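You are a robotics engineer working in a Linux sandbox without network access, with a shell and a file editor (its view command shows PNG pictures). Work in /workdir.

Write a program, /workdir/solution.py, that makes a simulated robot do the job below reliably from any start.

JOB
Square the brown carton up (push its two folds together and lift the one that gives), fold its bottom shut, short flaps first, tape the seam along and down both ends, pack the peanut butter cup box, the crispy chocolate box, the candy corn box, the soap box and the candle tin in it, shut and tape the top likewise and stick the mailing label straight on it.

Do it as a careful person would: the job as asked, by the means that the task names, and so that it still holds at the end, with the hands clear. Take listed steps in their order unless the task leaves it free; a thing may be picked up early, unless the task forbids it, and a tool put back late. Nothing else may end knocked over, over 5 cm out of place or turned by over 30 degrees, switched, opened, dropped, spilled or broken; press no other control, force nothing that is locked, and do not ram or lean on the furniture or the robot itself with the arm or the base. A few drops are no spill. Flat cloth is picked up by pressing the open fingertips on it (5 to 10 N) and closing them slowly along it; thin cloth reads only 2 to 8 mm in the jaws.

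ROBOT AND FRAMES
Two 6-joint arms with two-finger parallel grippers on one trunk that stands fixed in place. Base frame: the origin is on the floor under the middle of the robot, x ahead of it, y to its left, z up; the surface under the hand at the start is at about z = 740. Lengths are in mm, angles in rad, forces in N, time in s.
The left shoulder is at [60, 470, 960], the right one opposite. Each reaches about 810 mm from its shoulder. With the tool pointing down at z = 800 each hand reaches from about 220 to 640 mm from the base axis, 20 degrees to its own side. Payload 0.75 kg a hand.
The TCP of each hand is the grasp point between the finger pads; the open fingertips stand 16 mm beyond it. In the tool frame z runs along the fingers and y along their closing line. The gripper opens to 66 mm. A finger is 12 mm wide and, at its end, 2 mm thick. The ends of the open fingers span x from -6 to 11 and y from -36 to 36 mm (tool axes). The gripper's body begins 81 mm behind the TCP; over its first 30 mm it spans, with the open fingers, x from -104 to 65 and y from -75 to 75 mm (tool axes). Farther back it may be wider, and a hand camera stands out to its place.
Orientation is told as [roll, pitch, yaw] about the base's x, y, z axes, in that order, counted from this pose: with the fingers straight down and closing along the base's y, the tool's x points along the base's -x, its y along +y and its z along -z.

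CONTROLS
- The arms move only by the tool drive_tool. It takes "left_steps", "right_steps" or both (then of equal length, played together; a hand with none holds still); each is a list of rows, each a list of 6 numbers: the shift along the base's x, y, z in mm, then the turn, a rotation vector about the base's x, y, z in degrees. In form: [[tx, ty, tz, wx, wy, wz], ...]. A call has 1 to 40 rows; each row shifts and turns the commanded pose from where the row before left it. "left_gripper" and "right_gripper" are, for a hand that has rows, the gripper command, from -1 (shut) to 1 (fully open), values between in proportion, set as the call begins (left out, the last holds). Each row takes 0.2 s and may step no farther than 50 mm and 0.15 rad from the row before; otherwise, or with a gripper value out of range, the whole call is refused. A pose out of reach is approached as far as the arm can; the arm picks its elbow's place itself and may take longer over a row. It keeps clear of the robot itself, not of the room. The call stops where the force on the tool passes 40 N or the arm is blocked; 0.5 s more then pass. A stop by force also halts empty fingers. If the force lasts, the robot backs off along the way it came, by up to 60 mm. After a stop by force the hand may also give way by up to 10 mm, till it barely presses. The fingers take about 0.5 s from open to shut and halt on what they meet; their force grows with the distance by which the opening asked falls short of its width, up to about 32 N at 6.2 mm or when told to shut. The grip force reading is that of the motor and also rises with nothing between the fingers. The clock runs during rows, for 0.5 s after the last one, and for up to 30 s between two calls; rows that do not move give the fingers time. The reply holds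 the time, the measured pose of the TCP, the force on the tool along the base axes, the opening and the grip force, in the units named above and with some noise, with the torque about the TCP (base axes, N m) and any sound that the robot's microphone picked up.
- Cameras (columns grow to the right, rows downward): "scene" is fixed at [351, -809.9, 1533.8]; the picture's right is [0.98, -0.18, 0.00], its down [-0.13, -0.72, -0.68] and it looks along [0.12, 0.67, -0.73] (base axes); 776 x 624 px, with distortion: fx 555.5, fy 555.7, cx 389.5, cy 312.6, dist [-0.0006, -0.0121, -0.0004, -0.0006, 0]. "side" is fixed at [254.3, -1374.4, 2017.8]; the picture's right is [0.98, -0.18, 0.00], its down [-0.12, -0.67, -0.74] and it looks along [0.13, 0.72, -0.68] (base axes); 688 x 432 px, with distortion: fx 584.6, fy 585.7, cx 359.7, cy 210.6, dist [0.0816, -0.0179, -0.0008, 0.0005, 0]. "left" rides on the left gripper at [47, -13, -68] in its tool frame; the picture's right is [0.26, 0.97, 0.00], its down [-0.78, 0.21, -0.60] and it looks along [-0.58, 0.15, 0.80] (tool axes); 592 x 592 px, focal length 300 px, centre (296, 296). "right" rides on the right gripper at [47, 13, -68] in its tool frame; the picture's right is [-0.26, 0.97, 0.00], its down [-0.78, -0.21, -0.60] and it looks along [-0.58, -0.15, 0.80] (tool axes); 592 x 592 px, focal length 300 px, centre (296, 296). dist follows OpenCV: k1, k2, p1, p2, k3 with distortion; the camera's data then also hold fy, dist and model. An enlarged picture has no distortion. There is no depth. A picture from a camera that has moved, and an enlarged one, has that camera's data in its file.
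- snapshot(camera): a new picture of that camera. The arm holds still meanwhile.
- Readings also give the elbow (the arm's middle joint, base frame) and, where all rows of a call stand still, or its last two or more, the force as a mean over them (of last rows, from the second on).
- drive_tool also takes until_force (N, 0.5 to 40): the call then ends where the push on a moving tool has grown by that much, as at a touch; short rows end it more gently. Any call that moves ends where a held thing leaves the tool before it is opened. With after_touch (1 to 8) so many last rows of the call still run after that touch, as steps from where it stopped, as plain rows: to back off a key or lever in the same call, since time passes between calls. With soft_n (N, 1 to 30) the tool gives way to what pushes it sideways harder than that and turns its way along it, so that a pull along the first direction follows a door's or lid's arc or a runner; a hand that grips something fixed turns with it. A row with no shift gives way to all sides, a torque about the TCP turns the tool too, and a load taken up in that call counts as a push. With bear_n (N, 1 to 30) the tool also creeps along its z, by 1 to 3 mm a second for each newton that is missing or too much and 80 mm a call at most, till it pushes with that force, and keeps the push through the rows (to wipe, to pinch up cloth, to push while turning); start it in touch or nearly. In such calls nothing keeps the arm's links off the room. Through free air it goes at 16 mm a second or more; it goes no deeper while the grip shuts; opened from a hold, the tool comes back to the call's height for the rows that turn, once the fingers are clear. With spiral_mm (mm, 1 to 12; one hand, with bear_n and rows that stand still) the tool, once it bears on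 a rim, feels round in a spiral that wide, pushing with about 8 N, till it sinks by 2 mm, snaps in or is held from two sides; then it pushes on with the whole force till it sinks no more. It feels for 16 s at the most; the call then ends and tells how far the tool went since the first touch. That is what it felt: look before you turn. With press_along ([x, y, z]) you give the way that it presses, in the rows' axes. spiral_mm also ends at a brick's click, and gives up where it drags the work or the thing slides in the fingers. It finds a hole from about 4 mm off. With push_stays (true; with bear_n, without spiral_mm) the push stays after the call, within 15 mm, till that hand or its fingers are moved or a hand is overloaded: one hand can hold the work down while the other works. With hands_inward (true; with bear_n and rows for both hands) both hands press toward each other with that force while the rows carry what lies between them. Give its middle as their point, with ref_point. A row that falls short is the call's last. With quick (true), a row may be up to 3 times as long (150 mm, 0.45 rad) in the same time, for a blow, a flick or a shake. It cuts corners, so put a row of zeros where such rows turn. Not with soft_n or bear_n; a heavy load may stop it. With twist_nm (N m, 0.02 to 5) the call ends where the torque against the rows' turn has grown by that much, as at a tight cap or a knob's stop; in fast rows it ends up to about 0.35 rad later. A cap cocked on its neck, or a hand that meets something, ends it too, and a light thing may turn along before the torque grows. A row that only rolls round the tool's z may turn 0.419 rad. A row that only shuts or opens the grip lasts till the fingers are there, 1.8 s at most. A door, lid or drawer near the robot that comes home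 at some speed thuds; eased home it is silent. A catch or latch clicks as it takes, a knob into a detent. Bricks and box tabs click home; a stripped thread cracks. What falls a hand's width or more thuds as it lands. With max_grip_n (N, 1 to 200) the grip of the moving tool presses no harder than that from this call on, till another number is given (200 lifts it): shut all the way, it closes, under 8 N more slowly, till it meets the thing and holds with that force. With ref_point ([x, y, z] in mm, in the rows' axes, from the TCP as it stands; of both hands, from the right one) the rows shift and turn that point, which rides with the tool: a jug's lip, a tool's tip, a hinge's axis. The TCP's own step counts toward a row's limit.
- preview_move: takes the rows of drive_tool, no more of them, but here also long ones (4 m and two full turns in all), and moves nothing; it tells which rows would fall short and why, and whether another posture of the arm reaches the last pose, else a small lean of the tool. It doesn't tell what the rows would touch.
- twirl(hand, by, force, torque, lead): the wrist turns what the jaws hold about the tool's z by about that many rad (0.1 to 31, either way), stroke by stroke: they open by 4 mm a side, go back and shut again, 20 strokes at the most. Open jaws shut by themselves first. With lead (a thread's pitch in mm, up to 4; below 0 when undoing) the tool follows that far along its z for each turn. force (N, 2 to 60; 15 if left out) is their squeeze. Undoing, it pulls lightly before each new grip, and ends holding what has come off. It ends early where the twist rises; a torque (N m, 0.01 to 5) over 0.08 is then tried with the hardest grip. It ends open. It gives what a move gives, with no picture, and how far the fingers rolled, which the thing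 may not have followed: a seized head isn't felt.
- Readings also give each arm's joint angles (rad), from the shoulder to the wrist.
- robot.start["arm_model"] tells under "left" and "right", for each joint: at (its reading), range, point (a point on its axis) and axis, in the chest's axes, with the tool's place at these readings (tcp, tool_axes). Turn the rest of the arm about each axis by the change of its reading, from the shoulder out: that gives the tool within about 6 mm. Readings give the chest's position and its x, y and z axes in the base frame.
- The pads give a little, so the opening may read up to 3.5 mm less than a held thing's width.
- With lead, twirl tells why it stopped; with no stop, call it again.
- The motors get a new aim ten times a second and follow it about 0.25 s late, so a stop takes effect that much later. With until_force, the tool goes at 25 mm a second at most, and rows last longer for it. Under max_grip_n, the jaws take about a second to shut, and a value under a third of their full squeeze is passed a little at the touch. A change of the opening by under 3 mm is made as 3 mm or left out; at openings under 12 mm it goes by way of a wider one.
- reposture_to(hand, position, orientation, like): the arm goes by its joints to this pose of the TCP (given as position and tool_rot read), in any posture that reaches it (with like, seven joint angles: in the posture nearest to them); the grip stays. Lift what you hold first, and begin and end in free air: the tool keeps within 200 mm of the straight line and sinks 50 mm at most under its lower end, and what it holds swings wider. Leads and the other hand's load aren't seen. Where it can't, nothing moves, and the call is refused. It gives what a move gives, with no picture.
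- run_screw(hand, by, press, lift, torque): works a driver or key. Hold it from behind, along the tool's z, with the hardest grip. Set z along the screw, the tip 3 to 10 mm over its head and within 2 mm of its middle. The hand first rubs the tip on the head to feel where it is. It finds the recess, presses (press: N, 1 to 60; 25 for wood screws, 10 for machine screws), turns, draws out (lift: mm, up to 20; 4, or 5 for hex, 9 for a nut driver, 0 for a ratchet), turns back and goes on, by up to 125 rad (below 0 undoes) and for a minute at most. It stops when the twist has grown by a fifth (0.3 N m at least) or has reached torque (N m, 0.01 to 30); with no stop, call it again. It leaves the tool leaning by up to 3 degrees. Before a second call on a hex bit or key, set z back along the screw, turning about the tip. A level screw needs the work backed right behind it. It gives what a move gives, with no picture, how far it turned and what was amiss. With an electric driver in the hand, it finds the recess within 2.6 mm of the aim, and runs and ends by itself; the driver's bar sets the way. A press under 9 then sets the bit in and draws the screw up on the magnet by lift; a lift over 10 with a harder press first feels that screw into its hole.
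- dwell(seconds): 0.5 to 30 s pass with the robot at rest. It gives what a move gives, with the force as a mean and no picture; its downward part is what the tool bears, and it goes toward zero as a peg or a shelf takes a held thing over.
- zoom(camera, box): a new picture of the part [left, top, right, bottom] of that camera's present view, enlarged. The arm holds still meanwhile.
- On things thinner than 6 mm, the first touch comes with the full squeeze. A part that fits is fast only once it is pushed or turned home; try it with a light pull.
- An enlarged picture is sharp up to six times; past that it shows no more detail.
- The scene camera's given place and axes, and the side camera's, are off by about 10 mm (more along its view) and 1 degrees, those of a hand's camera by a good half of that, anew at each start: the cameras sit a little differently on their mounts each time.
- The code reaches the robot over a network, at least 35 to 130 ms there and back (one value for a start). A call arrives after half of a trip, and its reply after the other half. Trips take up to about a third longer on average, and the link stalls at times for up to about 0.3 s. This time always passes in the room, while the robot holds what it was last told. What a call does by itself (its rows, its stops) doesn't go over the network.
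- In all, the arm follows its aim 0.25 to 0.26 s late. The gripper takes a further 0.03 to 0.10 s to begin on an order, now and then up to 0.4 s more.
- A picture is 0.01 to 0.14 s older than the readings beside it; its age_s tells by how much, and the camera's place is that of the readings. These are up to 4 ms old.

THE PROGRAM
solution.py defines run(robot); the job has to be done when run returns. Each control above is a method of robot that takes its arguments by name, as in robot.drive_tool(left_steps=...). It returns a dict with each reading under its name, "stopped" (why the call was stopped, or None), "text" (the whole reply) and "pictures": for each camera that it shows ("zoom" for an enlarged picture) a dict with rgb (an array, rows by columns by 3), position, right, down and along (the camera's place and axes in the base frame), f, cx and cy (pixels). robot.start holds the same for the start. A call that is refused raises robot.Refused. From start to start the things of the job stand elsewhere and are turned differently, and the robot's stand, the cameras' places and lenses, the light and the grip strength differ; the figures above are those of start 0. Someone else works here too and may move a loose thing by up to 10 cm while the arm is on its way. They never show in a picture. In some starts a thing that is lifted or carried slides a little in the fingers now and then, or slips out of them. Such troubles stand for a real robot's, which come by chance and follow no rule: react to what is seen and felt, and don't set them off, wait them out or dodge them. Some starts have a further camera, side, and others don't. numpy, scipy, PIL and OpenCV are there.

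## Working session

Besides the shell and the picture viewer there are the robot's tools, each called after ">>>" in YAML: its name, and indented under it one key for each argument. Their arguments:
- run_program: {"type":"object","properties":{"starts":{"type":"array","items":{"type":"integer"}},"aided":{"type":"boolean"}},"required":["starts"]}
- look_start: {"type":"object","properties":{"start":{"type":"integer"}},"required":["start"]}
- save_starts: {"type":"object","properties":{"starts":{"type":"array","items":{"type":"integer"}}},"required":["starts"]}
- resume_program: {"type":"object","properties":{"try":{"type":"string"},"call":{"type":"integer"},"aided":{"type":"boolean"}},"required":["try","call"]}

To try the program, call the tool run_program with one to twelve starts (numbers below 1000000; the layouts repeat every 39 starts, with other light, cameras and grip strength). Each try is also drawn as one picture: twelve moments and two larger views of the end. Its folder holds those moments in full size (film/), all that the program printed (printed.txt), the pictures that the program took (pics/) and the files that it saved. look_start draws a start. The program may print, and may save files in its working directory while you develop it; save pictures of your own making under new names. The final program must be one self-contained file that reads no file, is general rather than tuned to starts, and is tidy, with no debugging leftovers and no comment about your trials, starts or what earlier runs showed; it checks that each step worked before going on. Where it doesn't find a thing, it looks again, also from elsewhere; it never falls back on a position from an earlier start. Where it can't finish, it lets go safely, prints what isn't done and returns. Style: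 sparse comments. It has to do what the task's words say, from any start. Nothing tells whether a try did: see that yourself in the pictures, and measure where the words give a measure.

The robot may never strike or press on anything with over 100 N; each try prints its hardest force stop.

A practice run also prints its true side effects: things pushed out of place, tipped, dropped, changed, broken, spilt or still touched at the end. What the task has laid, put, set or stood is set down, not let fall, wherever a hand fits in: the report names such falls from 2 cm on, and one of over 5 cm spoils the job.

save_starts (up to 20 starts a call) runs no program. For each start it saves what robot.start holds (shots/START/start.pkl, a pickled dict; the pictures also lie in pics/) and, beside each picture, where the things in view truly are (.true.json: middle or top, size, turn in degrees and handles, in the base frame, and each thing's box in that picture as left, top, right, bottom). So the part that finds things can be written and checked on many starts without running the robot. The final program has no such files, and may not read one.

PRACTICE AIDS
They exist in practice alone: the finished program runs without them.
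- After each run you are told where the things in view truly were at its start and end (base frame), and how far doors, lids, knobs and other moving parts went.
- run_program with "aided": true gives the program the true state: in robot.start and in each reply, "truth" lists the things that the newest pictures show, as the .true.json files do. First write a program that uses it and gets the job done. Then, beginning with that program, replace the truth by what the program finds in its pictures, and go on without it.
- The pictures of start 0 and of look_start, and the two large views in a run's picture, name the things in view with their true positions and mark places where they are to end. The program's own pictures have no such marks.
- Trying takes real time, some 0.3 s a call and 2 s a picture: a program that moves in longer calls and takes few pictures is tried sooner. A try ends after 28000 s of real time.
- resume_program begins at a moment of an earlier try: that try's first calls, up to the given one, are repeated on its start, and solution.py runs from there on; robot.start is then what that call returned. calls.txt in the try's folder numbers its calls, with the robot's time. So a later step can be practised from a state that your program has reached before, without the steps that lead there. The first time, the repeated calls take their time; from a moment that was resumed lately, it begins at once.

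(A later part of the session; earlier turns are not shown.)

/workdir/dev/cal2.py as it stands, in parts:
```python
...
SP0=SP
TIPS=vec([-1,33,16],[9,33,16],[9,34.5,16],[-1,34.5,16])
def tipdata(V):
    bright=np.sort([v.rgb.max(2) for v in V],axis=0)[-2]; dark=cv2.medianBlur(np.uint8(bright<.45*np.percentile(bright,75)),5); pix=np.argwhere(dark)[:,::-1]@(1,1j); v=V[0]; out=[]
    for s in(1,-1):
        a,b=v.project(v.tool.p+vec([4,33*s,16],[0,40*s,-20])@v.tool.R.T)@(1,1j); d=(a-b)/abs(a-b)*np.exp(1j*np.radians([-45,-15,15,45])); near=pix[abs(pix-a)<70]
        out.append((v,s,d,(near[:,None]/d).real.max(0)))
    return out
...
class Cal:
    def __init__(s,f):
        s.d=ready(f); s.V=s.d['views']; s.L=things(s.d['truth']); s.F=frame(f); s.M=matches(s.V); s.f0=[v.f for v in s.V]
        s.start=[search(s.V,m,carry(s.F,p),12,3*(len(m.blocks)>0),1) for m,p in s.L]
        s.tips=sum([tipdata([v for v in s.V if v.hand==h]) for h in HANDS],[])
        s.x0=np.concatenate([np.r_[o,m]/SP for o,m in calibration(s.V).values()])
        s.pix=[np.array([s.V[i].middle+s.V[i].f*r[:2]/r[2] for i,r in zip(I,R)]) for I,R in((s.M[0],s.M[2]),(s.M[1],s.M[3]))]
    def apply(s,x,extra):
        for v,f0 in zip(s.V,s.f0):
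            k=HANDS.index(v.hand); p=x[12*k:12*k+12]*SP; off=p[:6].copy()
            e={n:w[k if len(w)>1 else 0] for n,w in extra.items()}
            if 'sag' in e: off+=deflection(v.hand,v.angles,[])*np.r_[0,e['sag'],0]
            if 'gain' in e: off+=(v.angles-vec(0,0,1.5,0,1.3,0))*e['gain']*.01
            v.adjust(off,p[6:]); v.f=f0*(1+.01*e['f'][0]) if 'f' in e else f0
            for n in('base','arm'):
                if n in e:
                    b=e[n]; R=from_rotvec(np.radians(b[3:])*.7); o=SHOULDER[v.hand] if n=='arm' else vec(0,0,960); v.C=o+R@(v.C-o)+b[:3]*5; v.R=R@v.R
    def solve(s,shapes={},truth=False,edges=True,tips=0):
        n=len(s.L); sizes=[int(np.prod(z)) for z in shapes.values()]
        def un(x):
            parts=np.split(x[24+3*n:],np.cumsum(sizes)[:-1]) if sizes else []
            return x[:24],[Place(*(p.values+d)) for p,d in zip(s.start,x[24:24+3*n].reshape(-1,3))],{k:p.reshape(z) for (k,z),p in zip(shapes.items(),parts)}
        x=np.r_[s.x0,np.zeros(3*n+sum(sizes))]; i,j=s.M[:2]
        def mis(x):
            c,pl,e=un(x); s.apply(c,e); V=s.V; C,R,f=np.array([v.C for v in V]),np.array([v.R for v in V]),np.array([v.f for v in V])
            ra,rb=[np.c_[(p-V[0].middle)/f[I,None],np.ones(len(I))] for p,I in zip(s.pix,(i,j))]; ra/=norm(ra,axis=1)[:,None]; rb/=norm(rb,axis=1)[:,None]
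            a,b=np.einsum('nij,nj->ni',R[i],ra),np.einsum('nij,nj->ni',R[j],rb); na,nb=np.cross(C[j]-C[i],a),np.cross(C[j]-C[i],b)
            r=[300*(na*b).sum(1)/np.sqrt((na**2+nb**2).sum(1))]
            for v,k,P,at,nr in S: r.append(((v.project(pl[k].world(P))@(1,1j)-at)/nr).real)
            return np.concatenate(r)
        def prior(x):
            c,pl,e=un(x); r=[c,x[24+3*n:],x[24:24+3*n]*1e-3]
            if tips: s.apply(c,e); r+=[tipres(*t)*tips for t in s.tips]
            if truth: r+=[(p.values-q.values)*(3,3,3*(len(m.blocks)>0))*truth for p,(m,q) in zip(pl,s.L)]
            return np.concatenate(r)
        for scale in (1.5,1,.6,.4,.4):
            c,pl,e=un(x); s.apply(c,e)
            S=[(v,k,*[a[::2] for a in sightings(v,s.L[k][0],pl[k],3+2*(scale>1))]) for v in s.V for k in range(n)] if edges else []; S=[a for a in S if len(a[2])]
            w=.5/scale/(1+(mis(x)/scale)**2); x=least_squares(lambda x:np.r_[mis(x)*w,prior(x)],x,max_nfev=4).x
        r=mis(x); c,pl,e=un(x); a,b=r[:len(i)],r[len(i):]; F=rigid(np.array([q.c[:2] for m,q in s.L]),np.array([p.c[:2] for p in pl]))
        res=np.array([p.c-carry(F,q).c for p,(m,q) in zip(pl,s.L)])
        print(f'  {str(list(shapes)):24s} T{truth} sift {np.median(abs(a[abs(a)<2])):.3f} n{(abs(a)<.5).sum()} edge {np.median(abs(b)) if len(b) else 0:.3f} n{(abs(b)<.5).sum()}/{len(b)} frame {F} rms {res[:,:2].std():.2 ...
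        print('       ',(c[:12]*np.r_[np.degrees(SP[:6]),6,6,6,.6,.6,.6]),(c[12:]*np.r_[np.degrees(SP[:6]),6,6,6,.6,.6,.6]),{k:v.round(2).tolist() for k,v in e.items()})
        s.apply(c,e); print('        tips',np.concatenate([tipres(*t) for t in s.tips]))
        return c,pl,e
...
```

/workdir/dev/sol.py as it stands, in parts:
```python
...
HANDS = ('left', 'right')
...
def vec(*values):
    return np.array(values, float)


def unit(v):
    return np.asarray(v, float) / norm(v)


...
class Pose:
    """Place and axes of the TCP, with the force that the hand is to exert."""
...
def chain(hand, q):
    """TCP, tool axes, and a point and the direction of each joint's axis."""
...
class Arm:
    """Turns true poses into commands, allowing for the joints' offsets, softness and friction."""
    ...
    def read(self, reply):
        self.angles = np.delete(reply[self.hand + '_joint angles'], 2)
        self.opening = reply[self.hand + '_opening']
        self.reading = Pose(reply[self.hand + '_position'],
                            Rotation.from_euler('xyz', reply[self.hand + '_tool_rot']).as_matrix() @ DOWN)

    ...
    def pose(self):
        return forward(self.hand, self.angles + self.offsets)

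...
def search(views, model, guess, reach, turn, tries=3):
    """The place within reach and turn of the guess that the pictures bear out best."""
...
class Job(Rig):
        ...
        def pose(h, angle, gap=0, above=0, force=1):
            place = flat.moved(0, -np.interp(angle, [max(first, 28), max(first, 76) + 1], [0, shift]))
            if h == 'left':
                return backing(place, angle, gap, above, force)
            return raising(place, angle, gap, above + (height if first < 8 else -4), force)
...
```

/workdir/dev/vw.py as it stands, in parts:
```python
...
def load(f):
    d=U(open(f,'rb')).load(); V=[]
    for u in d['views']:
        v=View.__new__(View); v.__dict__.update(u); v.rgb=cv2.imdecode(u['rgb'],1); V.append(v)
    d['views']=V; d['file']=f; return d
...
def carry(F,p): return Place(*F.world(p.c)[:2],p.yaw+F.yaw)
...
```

```bash
cd /workdir && python3 - <<'E'
s=open('dev/cal2.py').read()
s=s.replace("TIPS=vec([-1,33,16],[9,33,16],[9,34.5,16],[-1,34.5,16])","TIPS=vec([-1,33,15.1],[9,33,15.1],[9,34.5,15.1],[-1,34.5,15.1])")
s=s.replace("e={n:w[k if len(w)>1 else 0] for n,w in extra.items()}","e={n:w[s.V.index(v) if len(w)>2 else k if len(w)>1 else 0] for n,w in extra.items()}\n            if 'each' in e: off+=np.radians(e['each']*.5)")
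s=s.replace("o+R@(v.C-o)+b[:3]*5; v.R=R@v.R","o+R@(v.C-o)+b[:3]*5; v.R=R@v.R; v.tool=Pose(o+R@(v.tool.p-o)+b[:3]*5,R@v.tool.R)")
open('dev/cal2.py','w').write(s)
E
cat > /tmp/a.py <<'E'
from cal2 import *
for r in sys.argv[1:]:
    c=Cal(f'/workdir/runs/{r}/vw/020_things.pkl'); i,j=c.M[:2]; N=np.zeros((12,12),int); np.add.at(N,(i,j),1); print(r); print(N+N.T)
    c.solve({'base':(1,6)},tips=1)
    x,pl,e=c.solve({'base':(1,6),'each':(12,6)},tips=1)
    np.set_printoptions(precision=2)
    for k in (0,1):
        for v,w in zip(c.V[k::2],e['each'][k::2]): print(v.hand,v.angles,w*.5)
    np.set_printoptions(precision=1)
E
./py /tmp/a.py 099_start35 > /tmp/o1.txt & ./py /tmp/a.py 100_start8 > /tmp/o2.txt; wait; cat /tmp/o1.txt /tmp/o2.txt | cut -c1-200
```

```text
099_start35
[[ 0  8 15 13 42 52 27 35 17 20  6 24]
 [ 8  0 11 18  7 14  5 35  8 21 10  6]
 [15 11  0 55 21 17 32 11 12 13 17 19]
 [13 18 55  0 10 16 14 16 17 13  7 13]
 [42  7 21 10  0 73 78 63  9  8 33 13]
 [52 14 17 16 73  0 39 73  5 10 20 19]
 [27  5 32 14 78 39  0 51 27  7 29 15]
 [35 35 11 16 63 73 51  0  9 17 17 17]
 [17  8 12 17  9  5 27  9  0  5  2 13]
 [20 21 13 13  8 10  7 17  5  0 13  2]
 [ 6 10 17  7 33 20 29 17  2 13  0 13]
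 [24  6 19 13 13 19 15 17 13  2 13  0]]
  ['base']                 TFalse sift 0.301 n524 edge 0.629 n1201/2812 frame (7.4, 0.6) turned -0.2 rms 1.00
        [ 1.   0.1  0.  -2.6 -2.4 -3.4 -6.1  2.6  1.  -0.2 -0.5 -0.2] [ 0.2 -0.6  0.7 -0.4 -2.5  0.5 -5.3 -4.  11.4  0.2  0.2 -0.1] {'base': [[0.0, -0.0, 0.34, -0.11, -0.01, -0.0]]}
        tips [-0.5 -0.1  1.   0.5 -0.4  0.4  0.4 -0.6  0.6  0.8 -0.1 -0.5 -0.8  0.3  0.6  0.2]
  ['base', 'each']         TFalse sift 0.196 n538 edge 0.488 n1400/2692 frame (7.3, 1.3) turned -0.1 rms 1.75
        [ 1.   0.1 -0.  -2.5 -2.3 -3.3 -6.4  2.6  0.7 -0.2 -0.2 -0.2] [ 0.1 -0.2 -0.1 -0.4 -1.4  0.5 -5.2 -4.2 11.8  0.1 -0.  -0.2] {'base': [[0.0, -0.0, 0.1, -0.0, -0.42, 0.0]], 'each': [[-0.14, -0.0
        tips [-0.4 -0.1  0.7  0.1 -0.8  0.1  0.3 -0.6 -0.1  0.4 -0.  -0.1 -0.5  0.3  0.3 -0.2]
left [ 0.39  0.03  1.7  -0.    1.42  0.39] [-0.07 -0.03 -0.06 -0.02  0.16 -0.32]
left [ 0.04  0.35  1.52  0.29  1.72 -0.6 ] [-0.03 -0.06  0.17 -0.03 -0.14 -0.06]
left [0.52 0.13 1.82 0.42 0.79 0.11] [ 0.09  0.09 -0.03 -0.14 -0.13  0.08]
left [ 0.78 -0.16  1.84 -0.29  1.26 -0.12] [ 0.13  0.05  0.03  0.14 -0.14  0.06]
left [0.45 0.63 1.03 0.1  1.78 0.89] [-0.07  0.05  0.02 -0.03 -0.03 -0.22]
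left [ 0.52  0.5   1.07  0.58  1.79 -0.46] [ 0.06 -0.04 -0.13  0.01  0.03  0.1 ]
right [0.39 0.05 1.69 0.   1.41 0.39] [ 0.01 -0.01 -0.07  0.21  0.01 -0.05]
right [ 0.03  0.35  1.52  0.29  1.72 -0.6 ] [-0.23 -0.13  0.18 -0.22 -0.09 -0.05]
right [0.52 0.12 1.83 0.43 0.79 0.11] [-0.11  0.    0.09 -0.02 -0.08 -0.1 ]
right [ 0.78 -0.17  1.84 -0.29  1.26 -0.13] [ 0.2  -0.23  0.09  0.2   0.09 -0.02]
right [0.45 0.63 1.03 0.09 1.78 0.89] [ 0.37  0.1  -0.19  0.05 -0.11  0.2 ]
right [ 0.52  0.5   1.08  0.58  1.79 -0.46] [-0.24  0.02 -0.21 -0.23  0.03  0.07]
100_start8
[[  0  33  38  25  40  31  78  26  48  17  10  32]
 [ 33   0   8  45  10  15  18  30  12  30  18  12]
 [ 38   8   0  23  34  55  48  39  21  20  22  17]
 [ 25  45  23   0  13  16   8  18   7  17  13  15]
 [ 40  10  34  13   0  55 117  38  16  15  21  19]
 [ 31  15  55  16  55   0  53 161  14  17  24  37]
 [ 78  18  48   8 117  53   0  67  23  16  33  36]
 [ 26  30  39  18  38 161  67   0  12  18  29  50]
 [ 48  12  21   7  16  14  23  12   0   5   9  19]
 [ 17  30  20  17  15  17  16  18   5   0   3   7]
 [ 10  18  22  13  21  24  33  29   9   3   0  38]
 [ 32  12  17  15  19  37  36  50  19   7  38   0]]
  ['base']                 TFalse sift 0.301 n508 edge 0.588 n960/2211 frame (-2.0, 1.4) turned -1.1 rms 0.99
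        [ 0.5 -0.  -0.1  1.7 -2.  -4.1 -1.5  3.4 -2.8  0.1 -0.1 -0.1] [ 1.3 -0.6  0.5 -4.9  0.4 -0.7 -5.1 -5.6  9.5 -0.   0.1 -0.1] {'base': [[-0.0, -0.0, -0.08, 0.15, -0.01, -0.0]]}
        tips [-0.8 -0.2  0.5  0.3 -0.4 -0.   0.2 -0.8  0.1  0.3  0.2 -0.4 -0.3  0.2  0.3  0.1]
  ['base', 'each']         TFalse sift 0.279 n535 edge 0.520 n1017/2136 frame (-3.9, 3.2) turned -1.1 rms 1.68
        [ 0.5  0.1  0.   1.5 -1.7 -3.7 -1.2  3.1 -3.   0.  -0.1 -0.2] [ 1.4 -0.1 -0.1 -4.   0.5 -0.8 -5.5 -5.4  9.4  0.1  0.4 -0. ] {'base': [[-0.0, -0.0, 0.2, -0.43, -0.4, -0.0]], 'each': [[0.15, 0.0
        tips [-0.4  0.   0.5  0.2 -0.7 -0.   0.4 -0.5 -0.1  0.3  0.2 -0.4 -0.2  0.2  0.2 -0.1]
left [ 0.39  0.03  1.7  -0.    1.42  0.39] [ 0.08  0.03 -0.   -0.03 -0.04 -0.08]
left [ 0.04  0.35  1.52  0.29  1.72 -0.59] [-0.09 -0.14  0.1  -0.1  -0.09 -0.21]
left [0.52 0.12 1.83 0.42 0.79 0.11] [-0.05 -0.07 -0.06 -0.19  0.1   0.04]
left [ 0.78 -0.16  1.84 -0.29  1.26 -0.12] [ 0.11  0.06  0.05  0.12 -0.02 -0.14]
left [0.45 0.64 1.02 0.09 1.79 0.89] [-0.06  0.16 -0.01  0.09 -0.08 -0.11]
left [ 0.52  0.5   1.08  0.58  1.79 -0.46] [ 0.08  0.06 -0.05  0.15 -0.05  0.09]
right [0.39 0.05 1.68 0.   1.42 0.39] [ 0.08 -0.1  -0.1   0.15  0.07 -0.06]
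right [ 0.03  0.35  1.52  0.3   1.72 -0.6 ] [-0.01  0.12 -0.01  0.19  0.09  0.12]
right [0.52 0.12 1.82 0.43 0.79 0.11] [ 0.16 -0.05  0.2  -0.08  0.08 -0.02]
right [ 0.78 -0.16  1.83 -0.29  1.26 -0.13] [ 0.15 -0.19  0.08 -0.1   0.13 -0.02]
right [0.45 0.64 1.02 0.1  1.79 0.9 ] [-0.    0.1  -0.14  0.18 -0.31  0.13]
right [ 0.52  0.5   1.08  0.58  1.79 -0.46] [-0.23  0.05 -0.09 -0.45  0.01 -0.24]
```

```bash
cd /workdir && cat > /tmp/a.py <<'E'
from vw import *
np.set_printoptions(precision=2)
for s in range(40):
    d=pickle.load(open(f'shots/{s}/start.pkl','rb')); o=f'{s:2d}'
    for h in HANDS:
        p=d['pictures'][h]; a=Arm(h,d); o+=f" | {(vec(*p['position'])-a.reading.p)@a.reading.R} {p['rgb'].shape[:2]} f{p['f']} c{p['cx']},{p['cy']} {[k for k in p if k not in('rgb','position','right','down','along','f','cx','cy','age_s')]} {(a.reading.p-a.pose.p).round(1)}"
    if s%3==2 or s in(0,8,35): print(o)
print(d['text'][:1500] if 'text' in d else d.keys())
E
./py /tmp/a.py
```

```text
 0 | [ 47.49 -12.92 -67.83] (592, 592) f299.6 c296.0,296.0 [] [-0.3  0.6  0.6] | [ 46.71  12.82 -67.79] (592, 592) f299.6 c296.0,296.0 [] [-0.1 -0.3  0.7]
 2 | [ 47.67 -12.59 -67.88] (592, 592) f299.6 c296.0,296.0 [] [-0.2 -0.1  0.4] | [ 47.59  12.5  -67.44] (592, 592) f299.6 c296.0,296.0 [] [ 0.5 -0.8  0.6]
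 5 | [ 47.63 -12.52 -67.89] (592, 592) f299.6 c296.0,296.0 [] [-0.4 -0.2  0.2] | [ 47.54  12.92 -67.72] (592, 592) f299.6 c296.0,296.0 [] [ 0.4 -0.4  0. ]
 8 | [ 47.39 -12.55 -67.7 ] (592, 592) f299.6 c296.0,296.0 [] [-0.3 -0.1  0.2] | [ 47.21  12.12 -67.56] (592, 592) f299.6 c296.0,296.0 [] [ 0.3 -0.3  1. ]
11 | [ 47.69 -12.62 -67.88] (592, 592) f299.6 c296.0,296.0 [] [-0.5  0.4  0.3] | [ 47.35  12.32 -67.83] (592, 592) f299.6 c296.0,296.0 [] [ 0.2 -0.2  0.6]
14 | [ 47.6  -12.37 -67.72] (592, 592) f299.6 c296.0,296.0 [] [-0.4  0.2  0.1] | [ 47.67  12.03 -67.76] (592, 592) f299.6 c296.0,296.0 [] [-0.4  0.1  0.3]
17 | [ 47.39 -12.79 -67.67] (592, 592) f299.6 c296.0,296.0 [] [-0.4  0.4 -0. ] | [ 47.75  12.18 -68.01] (592, 592) f299.6 c296.0,296.0 [] [ 0.4 -0.6 -0.2]
20 | [ 47.46 -12.32 -67.92] (592, 592) f299.6 c296.0,296.0 [] [-0.7  0.2  0. ] | [ 47.42  12.52 -67.49] (592, 592) f299.6 c296.0,296.0 [] [-0.3 -0.1  0.6]
23 | [ 47.53 -12.66 -67.77] (592, 592) f299.6 c296.0,296.0 [] [-0.3  0.3  0.3] | [ 47.16  12.97 -67.9 ] (592, 592) f299.6 c296.0,296.0 [] [-0.9  0.  -0.4]
26 | [ 47.91 -12.84 -67.68] (592, 592) f299.6 c296.0,296.0 [] [-0.  -0.   0.2] | [ 46.7   12.99 -67.82] (592, 592) f299.6 c296.0,296.0 [] [-0.2  0.   1.4]
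29 | [ 48.38 -12.96 -67.39] (592, 592) f299.6 c296.0,296.0 [] [-0.2  0.3  0.4] | [ 47.44  13.45 -67.7 ] (592, 592) f299.6 c296.0,296.0 [] [ 0.  -0.8  0.1]
32 | [ 47.49 -12.72 -67.83] (592, 592) f299.6 c296.0,296.0 [] [-0.1 -0.2  0.4] | [ 47.62  12.7  -67.84] (592, 592) f299.6 c296.0,296.0 [] [ 0.  -0.6  0.9]
35 | [ 47.41 -12.43 -67.59] (592, 592) f299.6 c296.0,296.0 [] [-0.2  0.2  0.3] | [ 47.76  12.07 -67.74] (592, 592) f299.6 c296.0,296.0 [] [-0.3 -0.   0.1]
38 | [ 47.29 -13.05 -68.  ] (592, 592) f299.6 c296.0,296.0 [] [-0.7  0.7  0.1] | [ 47.81  12.98 -67.86] (592, 592) f299.6 c296.0,296.0 [] [ 0.3 -0.4  0.1]
time: 0.0
left_position: [265.8, 767.8, 993.9]
left_tool_rot: [-0.023, 0.016, 0.003]
left_force: [-0.1, 0.1, -0.5]
left_ft_torque: [-0.04, -0.01, -0.02]
left_opening: 66.0
left_grip_force: 0.1
left_joint angles: [-0.967, 0.049, 0.0, 1.735, 0.0, 1.388, -0.963]
left_elbow: [101.8, 531.1, 1256.8]
right_position: [283.7, -49.8, 1078.4]
right_tool_rot: [-0.012, 0.01, 0.005]
right_force: [0.7, 1.6, -0.3]
right_ft_torque: [-0.01, -0.02, 0.02]
right_opening: 66.0
right_grip_force: 0.1
right_joint angles: [1.08, 0.473, 0.0, 0.834, 0.003, 1.852, 1.075]
right_elbow: [149.3, -302.9, 1199.8]
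chest position: [-0.0, 0.1, 960.1]
chest axes: [[1.0, 0.0, 0.0], [0.0, 1.0, 0.0], [0.0, 0.0, 1.0]]
```

```bash
cd /workdir && python3 - <<'E'
s=open('dev/cal2.py').read()
a=s.index("        s.start=["); b=s.index("    def apply")
s=s[:a]+'''        s.tips=sum([tipdata([v for v in s.V if v.hand==h]) for h in HANDS],[])
        s.pix=[np.array([s.V[i].middle+s.V[i].f*r[:2]/r[2] for i,r in zip(I,R)]) for I,R in((s.M[0],s.M[2]),(s.M[1],s.M[3]))]
        s.x0=np.zeros(24); s.start=[p for m,p in s.L]
        s.x0=s.solve(edges=False,tips=1,scales=(20,12,6,3,1.5,1,.7,.5,.5))[0]
        s.start=[search(s.V,m,carry(s.F,p),16,3*(len(m.blocks)>0),1) for m,p in s.L]
'''+s[b:]
s=s.replace("tips=0):","tips=0,scales=(2,1.5,1,.7,.5,.5)):").replace("for scale in (1.5,1,.6,.4,.4):","for scale in scales:")
s=s.replace("{k:v.round(2).tolist() for k,v in e.items()}","{k:v.round(2).tolist() for k,v in e.items() if k!='each'}")
open('dev/cal2.py','w').write(s)
E
cat > /tmp/a.py <<'E'
from cal2 import *
for r in sys.argv[1:]:
    print(r); c=Cal(f'/workdir/runs/{r}/vw/020_things.pkl')
    c.solve({'base':(1,6)},tips=1)
    x,pl,e=c.solve({'base':(1,6),'each':(12,6)},tips=1)
    pickle.dump((x,e,[v.angles for v in c.V],[(v.C,v.R) for v in c.V]),open(f'/tmp/each_{r}.pkl','wb'))
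E
./py /tmp/a.py 099_start35 100_start3 067_start16 100_start18 > /tmp/o1.txt & ./py /tmp/a.py 100_start8 100_start13 100_start0 100_start20 > /tmp/o2.txt; wait; cat /tmp/o1.txt /tmp/o2.txt | grep -v tips | cut -c1-220
```

```text
099_start35
  []                       TFalse sift 0.179 n595 edge 0.000 n0/0 frame (0.0, 0.0) turned -0.0 rms 0.00
        [ 0.8  0.1 -0.2 -2.5 -2.2 -3.5 -6.   2.5  1.  -0.3 -0.5 -0.2] [ 0.1  0.  -0.4 -0.4 -1.6  0.3 -4.9 -4.  12.2  0.2 -0.3 -0.1] {}
  ['base']                 TFalse sift 0.214 n586 edge 0.495 n1520/2963 frame (7.0, 1.7) turned -0.0 rms 0.59
        [ 0.9 -0.  -0.1 -2.5 -2.2 -3.5 -5.9  2.5  1.1 -0.3 -0.6 -0.2] [ 0.3  0.1 -0.5 -0.4 -1.6  0.4 -5.  -4.1 12.4  0.2 -0.4 -0.2] {'base': [[0.0, -0.0, 0.34, 0.07, 0.53, -0.0]]}
  ['base', 'each']         TFalse sift 0.164 n600 edge 0.466 n1663/2989 frame (6.2, 1.7) turned 0.0 rms 0.61
        [ 1.   0.   0.  -2.6 -2.1 -3.1 -5.9  2.7  0.9 -0.2 -0.5 -0.2] [ 0.3  0.1 -0.2 -0.3 -1.8  0.4 -5.1 -4.1 12.   0.2 -0.1 -0.1] {'base': [[-0.0, -0.0, 0.07, 0.05, -0.01, -0.0]]}
100_start3
  []                       TFalse sift 0.181 n1199 edge 0.000 n0/0 frame (0.0, 0.0) turned -0.0 rms 0.00
        [-1.7 -0.6 -0.4  4.  -0.5  2.1 -2.1  5.8  4.1  0.4  0.3 -0.3] [ 1.5 -0.3 -0.2 -3.3 -2.9  4.1 -2.3 -0.3 -3.   0.4 -0.3 -0.7] {}
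  ['base']                 TFalse sift 0.193 n1166 edge 0.612 n1316/3018 frame (8.1, -0.8) turned 0.3 rms 0.64
        [-1.7 -0.5 -0.5  4.  -0.5  2.2 -2.3  5.9  4.3  0.4  0.2 -0.2] [ 1.5 -0.3 -0.1 -3.3 -2.9  4.3 -2.5 -0.4 -2.8  0.4 -0.3 -0.8] {'base': [[0.0, 0.0, 0.49, -0.04, 0.8, -0.0]]}
  ['base', 'each']         TFalse sift 0.170 n1194 edge 0.522 n1425/3008 frame (7.8, -2.3) turned 0.3 rms 0.89
        [-1.7 -0.  -0.4  4.6 -0.7  2.  -2.1  5.7  3.9  0.3  0.3 -0.3] [ 1.3 -0.2 -0.1 -3.3 -2.5  4.  -2.7 -0.2 -2.7  0.5 -0.1 -0.7] {'base': [[0.0, 0.0, 0.31, 0.49, 0.22, 0.0]]}
067_start16
  []                       TFalse sift 0.149 n1319 edge 0.000 n0/0 frame (0.0, 0.0) turned 0.0 rms 0.00
        [ 0.1  0.2 -0.1 -0.6  0.1  0.2 -3.4 -0.   1.3  0.2 -0.  -0.2] [-0.7  0.1 -0.   2.4 -0.5 -1.4 -0.8 -1.   7.1 -0.2 -0.5 -0.2] {}
  ['base']                 TFalse sift 0.173 n1314 edge 0.494 n1559/3011 frame (0.9, 0.6) turned 0.1 rms 0.60
        [ 0.1  0.2 -0.1 -0.7  0.1  0.2 -3.5 -0.1  1.6  0.2 -0.  -0.2] [-0.7  0.1 -0.1  2.4 -0.4 -1.3 -0.9 -1.   7.2 -0.2 -0.4 -0.2] {'base': [[-0.0, -0.0, -0.02, 0.1, -0.25, -0.0]]}
  ['base', 'each']         TFalse sift 0.147 n1322 edge 0.473 n1654/3016 frame (0.7, 1.2) turned 0.0 rms 0.61
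        [ 0.1  0.1 -0.1 -0.6  0.1  0.1 -3.4 -0.3  1.4  0.  -0.  -0.2] [-0.7 -0.1 -0.   2.5 -0.4 -1.2 -1.1 -0.7  6.9  0.  -0.2 -0.1] {'base': [[-0.0, -0.0, -0.14, 0.16, -0.08, 0.0]]}
100_start18
  []                       TFalse sift 0.191 n1015 edge 0.000 n0/0 frame (0.0, 0.0) turned -0.0 rms 0.00
        [-0.2 -0.  -0.1  1.7 -2.5 -0.7 -6.   1.2 -2.6  0.1 -0.4  0.4] [-0.3  0.  -0.1 -0.  -1.7 -4.6  4.8 -0.2 -7.  -0.1  0.3  0.1] {}
  ['base']                 TFalse sift 0.202 n1001 edge 0.490 n1762/3255 frame (7.7, -1.1) turned -0.2 rms 0.44
        [-0.3  0.1 -0.1  1.8 -2.6 -0.6 -6.2  1.3 -2.3  0.1 -0.3  0.4] [-0.3  0.2 -0.2 -0.  -1.7 -4.5  4.6 -0.2 -6.8 -0.1  0.4  0.1] {'base': [[-0.0, 0.0, 0.18, -0.03, -0.11, 0.0]]}
  ['base', 'each']         TFalse sift 0.157 n1047 edge 0.480 n1805/3238 frame (6.8, -1.8) turned -0.2 rms 0.48
        [-0.3  0.  -0.2  2.  -2.4 -0.5 -6.3  1.1 -2.7  0.  -0.1  0.3] [-0.2  0.  -0.2 -0.2 -1.3 -4.3  4.4 -0.3 -6.4 -0.1  0.3  0.2] {'base': [[-0.0, 0.0, -0.13, 0.16, -0.22, 0.0]]}
100_start8
  []                       TFalse sift 0.206 n671 edge 0.000 n0/0 frame (0.0, 0.0) turned -0.0 rms 0.00
        [ 0.1 -0.1 -0.2  1.7 -2.  -4.2 -1.4  3.3 -3.   0.1 -0.  -0.1] [ 1.4  0.1 -0.2 -5.7  0.3 -1.7 -5.1 -5.5  9.7  0.   0.1 -0.1] {}
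  ['base']                 TFalse sift 0.238 n650 edge 0.512 n1263/2643 frame (2.0, -2.3) turned -0.5 rms 0.81
        [ 0.  -0.1  0.1  1.8 -2.2 -4.  -1.8  3.2 -2.6  0.   0.  -0.1] [ 1.4  0.5 -0.5 -5.7  0.4 -1.7 -5.2 -5.5 10.   0.  -0.  -0.1] {'base': [[0.0, -0.0, 0.28, -0.04, 0.1, -0.0]]}
  ['base', 'each']         TFalse sift 0.207 n688 edge 0.474 n1448/2661 frame (1.7, -2.8) turned -0.5 rms 0.67
        [ 0.2  0.1 -0.1  1.9 -2.  -3.7 -1.5  3.1 -3.  -0.   0.  -0.2] [ 1.5  0.3 -0.  -5.8  0.1 -1.5 -5.1 -5.4  9.7  0.1  0.1 -0.1] {'base': [[0.0, 0.0, 0.12, 0.04, -0.21, 0.0]]}
100_start13
  []                       TFalse sift 0.144 n1185 edge 0.000 n0/0 frame (0.0, 0.0) turned -0.0 rms 0.00
        [ 0.7 -0.3 -0.3 -0.6 -1.3  1.7 10.3 -1.8  1.8 -0.8  0.2  0.1] [-0.3 -0.3 -0.2 -0.2  0.5 -1.2  1.6 -4.2  2.8  0.2  0.5 -0.4] {}
  ['base']                 TFalse sift 0.157 n1192 edge 0.494 n1713/3365 frame (2.6, 1.0) turned -0.5 rms 0.50
        [ 0.6 -0.2 -0.3 -0.6 -1.3  1.7 10.2 -1.8  1.7 -0.8  0.2  0.1] [-0.3 -0.2 -0.2 -0.2  0.5 -1.1  1.5 -4.1  2.9  0.2  0.5 -0.4] {'base': [[0.0, 0.0, 0.44, 0.07, 0.73, 0.0]]}
  ['base', 'each']         TFalse sift 0.145 n1197 edge 0.489 n1735/3360 frame (1.6, 2.0) turned -0.5 rms 0.47
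        [ 0.5 -0.  -0.1 -0.6 -1.2  1.6 10.2 -1.6  1.8 -0.7  0.2  0.1] [-0.2 -0.  -0.1 -0.1  0.4 -1.1  1.5 -4.1  2.9  0.3  0.5 -0.4] {'base': [[0.0, 0.0, 0.41, 0.11, 0.29, -0.0]]}
100_start0
  []                       TFalse sift 0.185 n712 edge 0.000 n0/0 frame (0.0, 0.0) turned 0.0 rms 0.00
        [-0.3  0.1  0.   1.6 -2.1 -1.9  4.8  1.7  2.9 -0.  -0.2 -0.1] [  1.9   0.2   0.2  -6.1  -1.5   1.1   4.5  -1.4 -10.8   0.2  -0.3  -0.3] {}
  ['base']                 TFalse sift 0.234 n685 edge 0.496 n1605/3155 frame (5.4, -1.9) turned -0.2 rms 0.81
        [-0.2  0.1 -0.   1.6 -2.1 -1.9  4.7  1.6  2.8 -0.1 -0.2 -0.1] [  1.8   0.3   0.1  -6.1  -1.5   1.2   4.4  -1.5 -10.7   0.1  -0.4  -0.3] {'base': [[-0.0, 0.0, 0.23, -0.21, -0.01, 0.0]]}
  ['base', 'each']         TFalse sift 0.163 n726 edge 0.455 n1810/3138 frame (5.2, -1.5) turned -0.2 rms 0.71
        [-0.2  0.  -0.2  1.5 -1.9 -1.7  4.6  1.5  2.7 -0.1 -0.  -0.2] [  1.8   0.2   0.1  -5.8  -1.5   1.    4.2  -0.7 -10.6   0.5  -0.3  -0.2] {'base': [[-0.0, 0.0, 0.1, -0.15, -0.03, 0.0]]}
100_start20
  []                       TFalse sift 0.134 n1289 edge 0.000 n0/0 frame (0.0, 0.0) turned 0.0 rms 0.00
        [ 0.2 -0.1  0.3  0.6 -0.6  1.7 -1.2  1.5  4.1 -0.1  0.3  0.2] [ 1.2  0.3  0.1 -5.2  0.8 -2.5 -7.5 -1.7  7.6  0.1  0.1 -0.1] {}
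  ['base']                 TFalse sift 0.145 n1277 edge 0.518 n1325/2831 frame (-2.1, -2.2) turned -0.3 rms 1.27
        [ 0.2 -0.2  0.4  0.6 -0.7  1.7 -1.4  1.5  4.2 -0.1  0.3  0.2] [ 1.2  0.3  0.1 -5.2  0.7 -2.4 -7.5 -1.7  7.6  0.1  0.1 -0.1] {'base': [[-0.0, 0.0, 0.2, -0.1, 0.0, 0.0]]}
  ['base', 'each']         TFalse sift 0.128 n1282 edge 0.497 n1434/2821 frame (-1.8, -0.7) turned -0.5 rms 0.94
        [ 0.2 -0.  -0.1  0.6 -0.4  1.6 -1.2  1.5  4.3 -0.1  0.2  0.2] [ 1.3  0.1  0.1 -5.2  0.9 -2.2 -7.3 -1.3  7.7  0.3  0.  -0. ] {'base': [[-0.0, 0.0, -0.14, 0.02, -0.06, 0.0]]}
```

```bash
cd /workdir && python3 - <<'E'
s=open('dev/cal2.py').read()
s=s.replace("            for n in('base','arm'):","""            if 'link' in e:
                p_,R_,pts,ax=chain(v.hand,v.angles+off); d=e['link']; sh=1.5*(unit(pts[2]-pts[1])*d[0]+unit(pts[3]-pts[2])*d[1]+R_[:,2]*d[2]); v.C=v.C+sh; v.tool=v.tool+sh
            for n in('base','arm'):""")
open('dev/cal2.py','w').write(s)
E
cat > /tmp/a.py <<'E'
from cal2 import *
for r in sys.argv[1:]:
    print(r); c=Cal(f'/workdir/runs/{r}/vw/020_things.pkl')
    for ex in ({'base':(1,6)},{'arm':(2,6)},{'base':(1,6),'gain':(2,6)},{'base':(1,6),'sag':(2,4)},{'base':(1,6),'link':(2,3)},{'gain':(2,6)}): c.solve(ex,tips=1)
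E
./py /tmp/a.py 099_start35 100_start18 > /tmp/o1.txt & ./py /tmp/a.py 100_start8 100_start0 > /tmp/o2.txt; wait; cat /tmp/o1.txt /tmp/o2.txt | grep -v tips | sed 's/^ *\[ *-*[0-9][^{]*{/         {/' | cut -c1-220
```

```text
099_start35
  []                       TFalse sift 0.179 n595 edge 0.000 n0/0 frame (0.0, 0.0) turned -0.0 rms 0.00
         {}
  ['base']                 TFalse sift 0.214 n586 edge 0.495 n1520/2963 frame (7.0, 1.7) turned -0.0 rms 0.59
         {'base': [[0.0, -0.0, 0.34, 0.07, 0.53, -0.0]]}
  ['arm']                  TFalse sift 0.197 n596 edge 0.477 n1647/2969 frame (7.5, 2.1) turned -0.0 rms 0.57
         {'arm': [[-0.05, -0.17, 0.31, 0.41, 0.83, -0.18], [0.05, 0.17, -0.03, -0.1, 0.47, 0.07]]}
  ['base', 'gain']         TFalse sift 0.204 n599 edge 0.481 n1599/2978 frame (7.0, 1.8) turned -0.0 rms 0.58
         {'base': [[-0.0, -0.0, 0.35, 0.07, 0.5, -0.0]], 'gain': [[0.09, -0.22, 0.08, -0.26, 0.12, 0.07], [0.05, -0.12, 0.03, 0.01, 0.1, 0.05]]}
  ['base', 'sag']          TFalse sift 0.198 n598 edge 0.482 n1633/2977 frame (7.2, 1.7) turned -0.0 rms 0.56
         {'base': [[-0.0, -0.0, 0.36, 0.07, 0.49, 0.0]], 'sag': [[-0.25, 0.0, 0.41, -0.51], [-0.11, -0.0, 0.01, -0.14]]}
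  ['base', 'link']         TFalse sift 0.226 n580 edge 0.487 n1598/2974 frame (7.8, 2.0) turned -0.1 rms 0.59
         {'base': [[-0.0, -0.0, 0.34, 0.06, 0.44, 0.0]], 'link': [[0.02, 0.68, -0.34], [0.02, 0.5, 0.25]]}
  ['gain']                 TFalse sift 0.210 n605 edge 0.484 n1613/2967 frame (8.0, 1.5) turned 0.0 rms 0.51
         {'gain': [[0.15, -0.17, 0.15, -0.29, 0.18, 0.06], [0.06, -0.0, 0.17, 0.03, 0.17, 0.02]]}
100_start18
  []                       TFalse sift 0.191 n1015 edge 0.000 n0/0 frame (0.0, 0.0) turned -0.0 rms 0.00
         {}
  ['base']                 TFalse sift 0.202 n1001 edge 0.490 n1762/3255 frame (7.7, -1.1) turned -0.2 rms 0.44
         {'base': [[-0.0, 0.0, 0.18, -0.03, -0.11, 0.0]]}
  ['arm']                  TFalse sift 0.185 n1030 edge 0.484 n1791/3245 frame (8.1, -0.6) turned -0.2 rms 0.42
         {'arm': [[0.01, -0.06, 0.47, 0.25, 0.44, 0.08], [-0.01, 0.06, 0.09, -0.01, -0.44, -0.06]]}
  ['base', 'gain']         TFalse sift 0.183 n1027 edge 0.491 n1751/3260 frame (7.9, -1.2) turned -0.2 rms 0.50
         {'base': [[-0.0, 0.0, 0.23, -0.11, -0.14, 0.0]], 'gain': [[0.05, -0.08, 0.03, -0.26, 0.09, 0.07], [-0.09, 0.08, 0.02, -0.01, -0.1, -0.0]]}
  ['base', 'sag']          TFalse sift 0.180 n1027 edge 0.489 n1785/3260 frame (7.8, -1.4) turned -0.2 rms 0.50
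         {'base': [[-0.0, 0.0, 0.24, -0.08, -0.13, -0.0]], 'sag': [[-0.14, -0.45, 0.35, -0.78], [0.1, -0.29, -0.0, 0.64]]}
  ['base', 'link']         TFalse sift 0.195 n1009 edge 0.493 n1747/3251 frame (8.2, -1.0) turned -0.3 rms 0.44
         {'base': [[-0.0, 0.0, 0.18, -0.0, -0.17, 0.0]], 'link': [[-0.54, 0.64, -0.17], [0.17, -0.02, -0.04]]}
  ['gain']                 TFalse sift 0.188 n1028 edge 0.493 n1715/3257 frame (7.3, -1.3) turned -0.3 rms 0.48
         {'gain': [[0.0, -0.02, 0.08, -0.2, 0.15, 0.11], [-0.0, 0.07, -0.12, -0.02, -0.07, 0.06]]}
100_start8
  []                       TFalse sift 0.206 n671 edge 0.000 n0/0 frame (0.0, 0.0) turned -0.0 rms 0.00
         {}
  ['base']                 TFalse sift 0.238 n650 edge 0.512 n1263/2643 frame (2.0, -2.3) turned -0.5 rms 0.81
         {'base': [[0.0, -0.0, 0.28, -0.04, 0.1, -0.0]]}
  ['arm']                  TFalse sift 0.207 n681 edge 0.494 n1380/2686 frame (3.0, -1.9) turned -0.6 rms 0.57
         {'arm': [[0.14, -0.44, 0.18, 0.18, 0.21, 0.03], [-0.15, 0.44, -0.03, -0.41, 0.2, 0.31]]}
  ['base', 'gain']         TFalse sift 0.224 n656 edge 0.498 n1352/2662 frame (3.2, -2.0) turned -0.5 rms 0.67
         {'base': [[0.0, 0.0, 0.37, 0.03, -0.0, -0.0]], 'gain': [[-0.23, -0.29, 0.05, 0.02, -0.03, -0.06], [-0.03, -0.25, 0.21, -0.1, 0.16, -0.1]]}
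  ['base', 'sag']          TFalse sift 0.225 n667 edge 0.500 n1328/2653 frame (2.6, -2.0) turned -0.5 rms 0.78
         {'base': [[0.0, -0.0, 0.38, 0.01, 0.08, -0.0]], 'sag': [[-0.21, 0.05, -0.08, 0.05], [-0.21, -0.34, 0.15, 0.07]]}
  ['base', 'link']         TFalse sift 0.235 n655 edge 0.499 n1329/2654 frame (3.6, -2.1) turned -0.5 rms 0.75
         {'base': [[-0.0, -0.0, 0.2, -0.02, -0.08, -0.0]], 'link': [[0.75, 0.69, 0.41], [0.09, 1.14, 0.23]]}
  ['gain']                 TFalse sift 0.232 n659 edge 0.513 n1275/2666 frame (2.9, -2.3) turned -0.5 rms 0.71
         {'gain': [[-0.29, -0.26, -0.04, 0.04, -0.0, -0.06], [0.01, -0.28, 0.13, -0.04, 0.2, -0.06]]}
100_start0
  []                       TFalse sift 0.185 n712 edge 0.000 n0/0 frame (0.0, 0.0) turned 0.0 rms 0.00
         {}
  ['base']                 TFalse sift 0.234 n685 edge 0.496 n1605/3155 frame (5.4, -1.9) turned -0.2 rms 0.81
         {'base': [[-0.0, 0.0, 0.23, -0.21, -0.01, 0.0]]}
  ['arm']                  TFalse sift 0.180 n727 edge 0.469 n1742/3156 frame (5.9, -1.1) turned -0.4 rms 0.71
         {'arm': [[0.22, -0.25, 0.11, 0.38, 0.8, 0.07], [-0.22, 0.25, 0.48, -0.32, -0.32, 0.43]]}
  ['base', 'gain']         TFalse sift 0.189 n706 edge 0.477 n1742/3159 frame (5.6, -2.0) turned -0.3 rms 0.76
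         {'base': [[-0.0, 0.0, 0.34, -0.16, -0.01, 0.01]], 'gain': [[0.03, -0.1, 0.34, -0.32, 0.1, 0.07], [-0.03, -0.28, -0.38, -0.06, -0.08, -0.02]]}
  ['base', 'sag']          TFalse sift 0.195 n702 edge 0.482 n1697/3154 frame (5.5, -1.8) turned -0.3 rms 0.80
         {'base': [[-0.0, 0.0, 0.33, -0.22, 0.01, 0.0]], 'sag': [[-0.33, -0.16, 0.4, 0.39], [0.09, 0.63, 0.08, -0.1]]}
  ['base', 'link']         TFalse sift 0.210 n701 edge 0.488 n1653/3159 frame (6.3, -1.6) turned -0.4 rms 0.85
         {'base': [[-0.0, 0.0, 0.24, -0.19, -0.05, 0.0]], 'link': [[0.27, 1.28, -0.63], [-0.14, -0.34, -0.18]]}
  ['gain']                 TFalse sift 0.189 n699 edge 0.487 n1641/3140 frame (5.4, -1.8) turned -0.4 rms 0.77
         {'gain': [[-0.0, 0.06, 0.45, -0.26, 0.18, 0.05], [0.05, -0.31, -0.57, -0.08, -0.09, 0.06]]}
```

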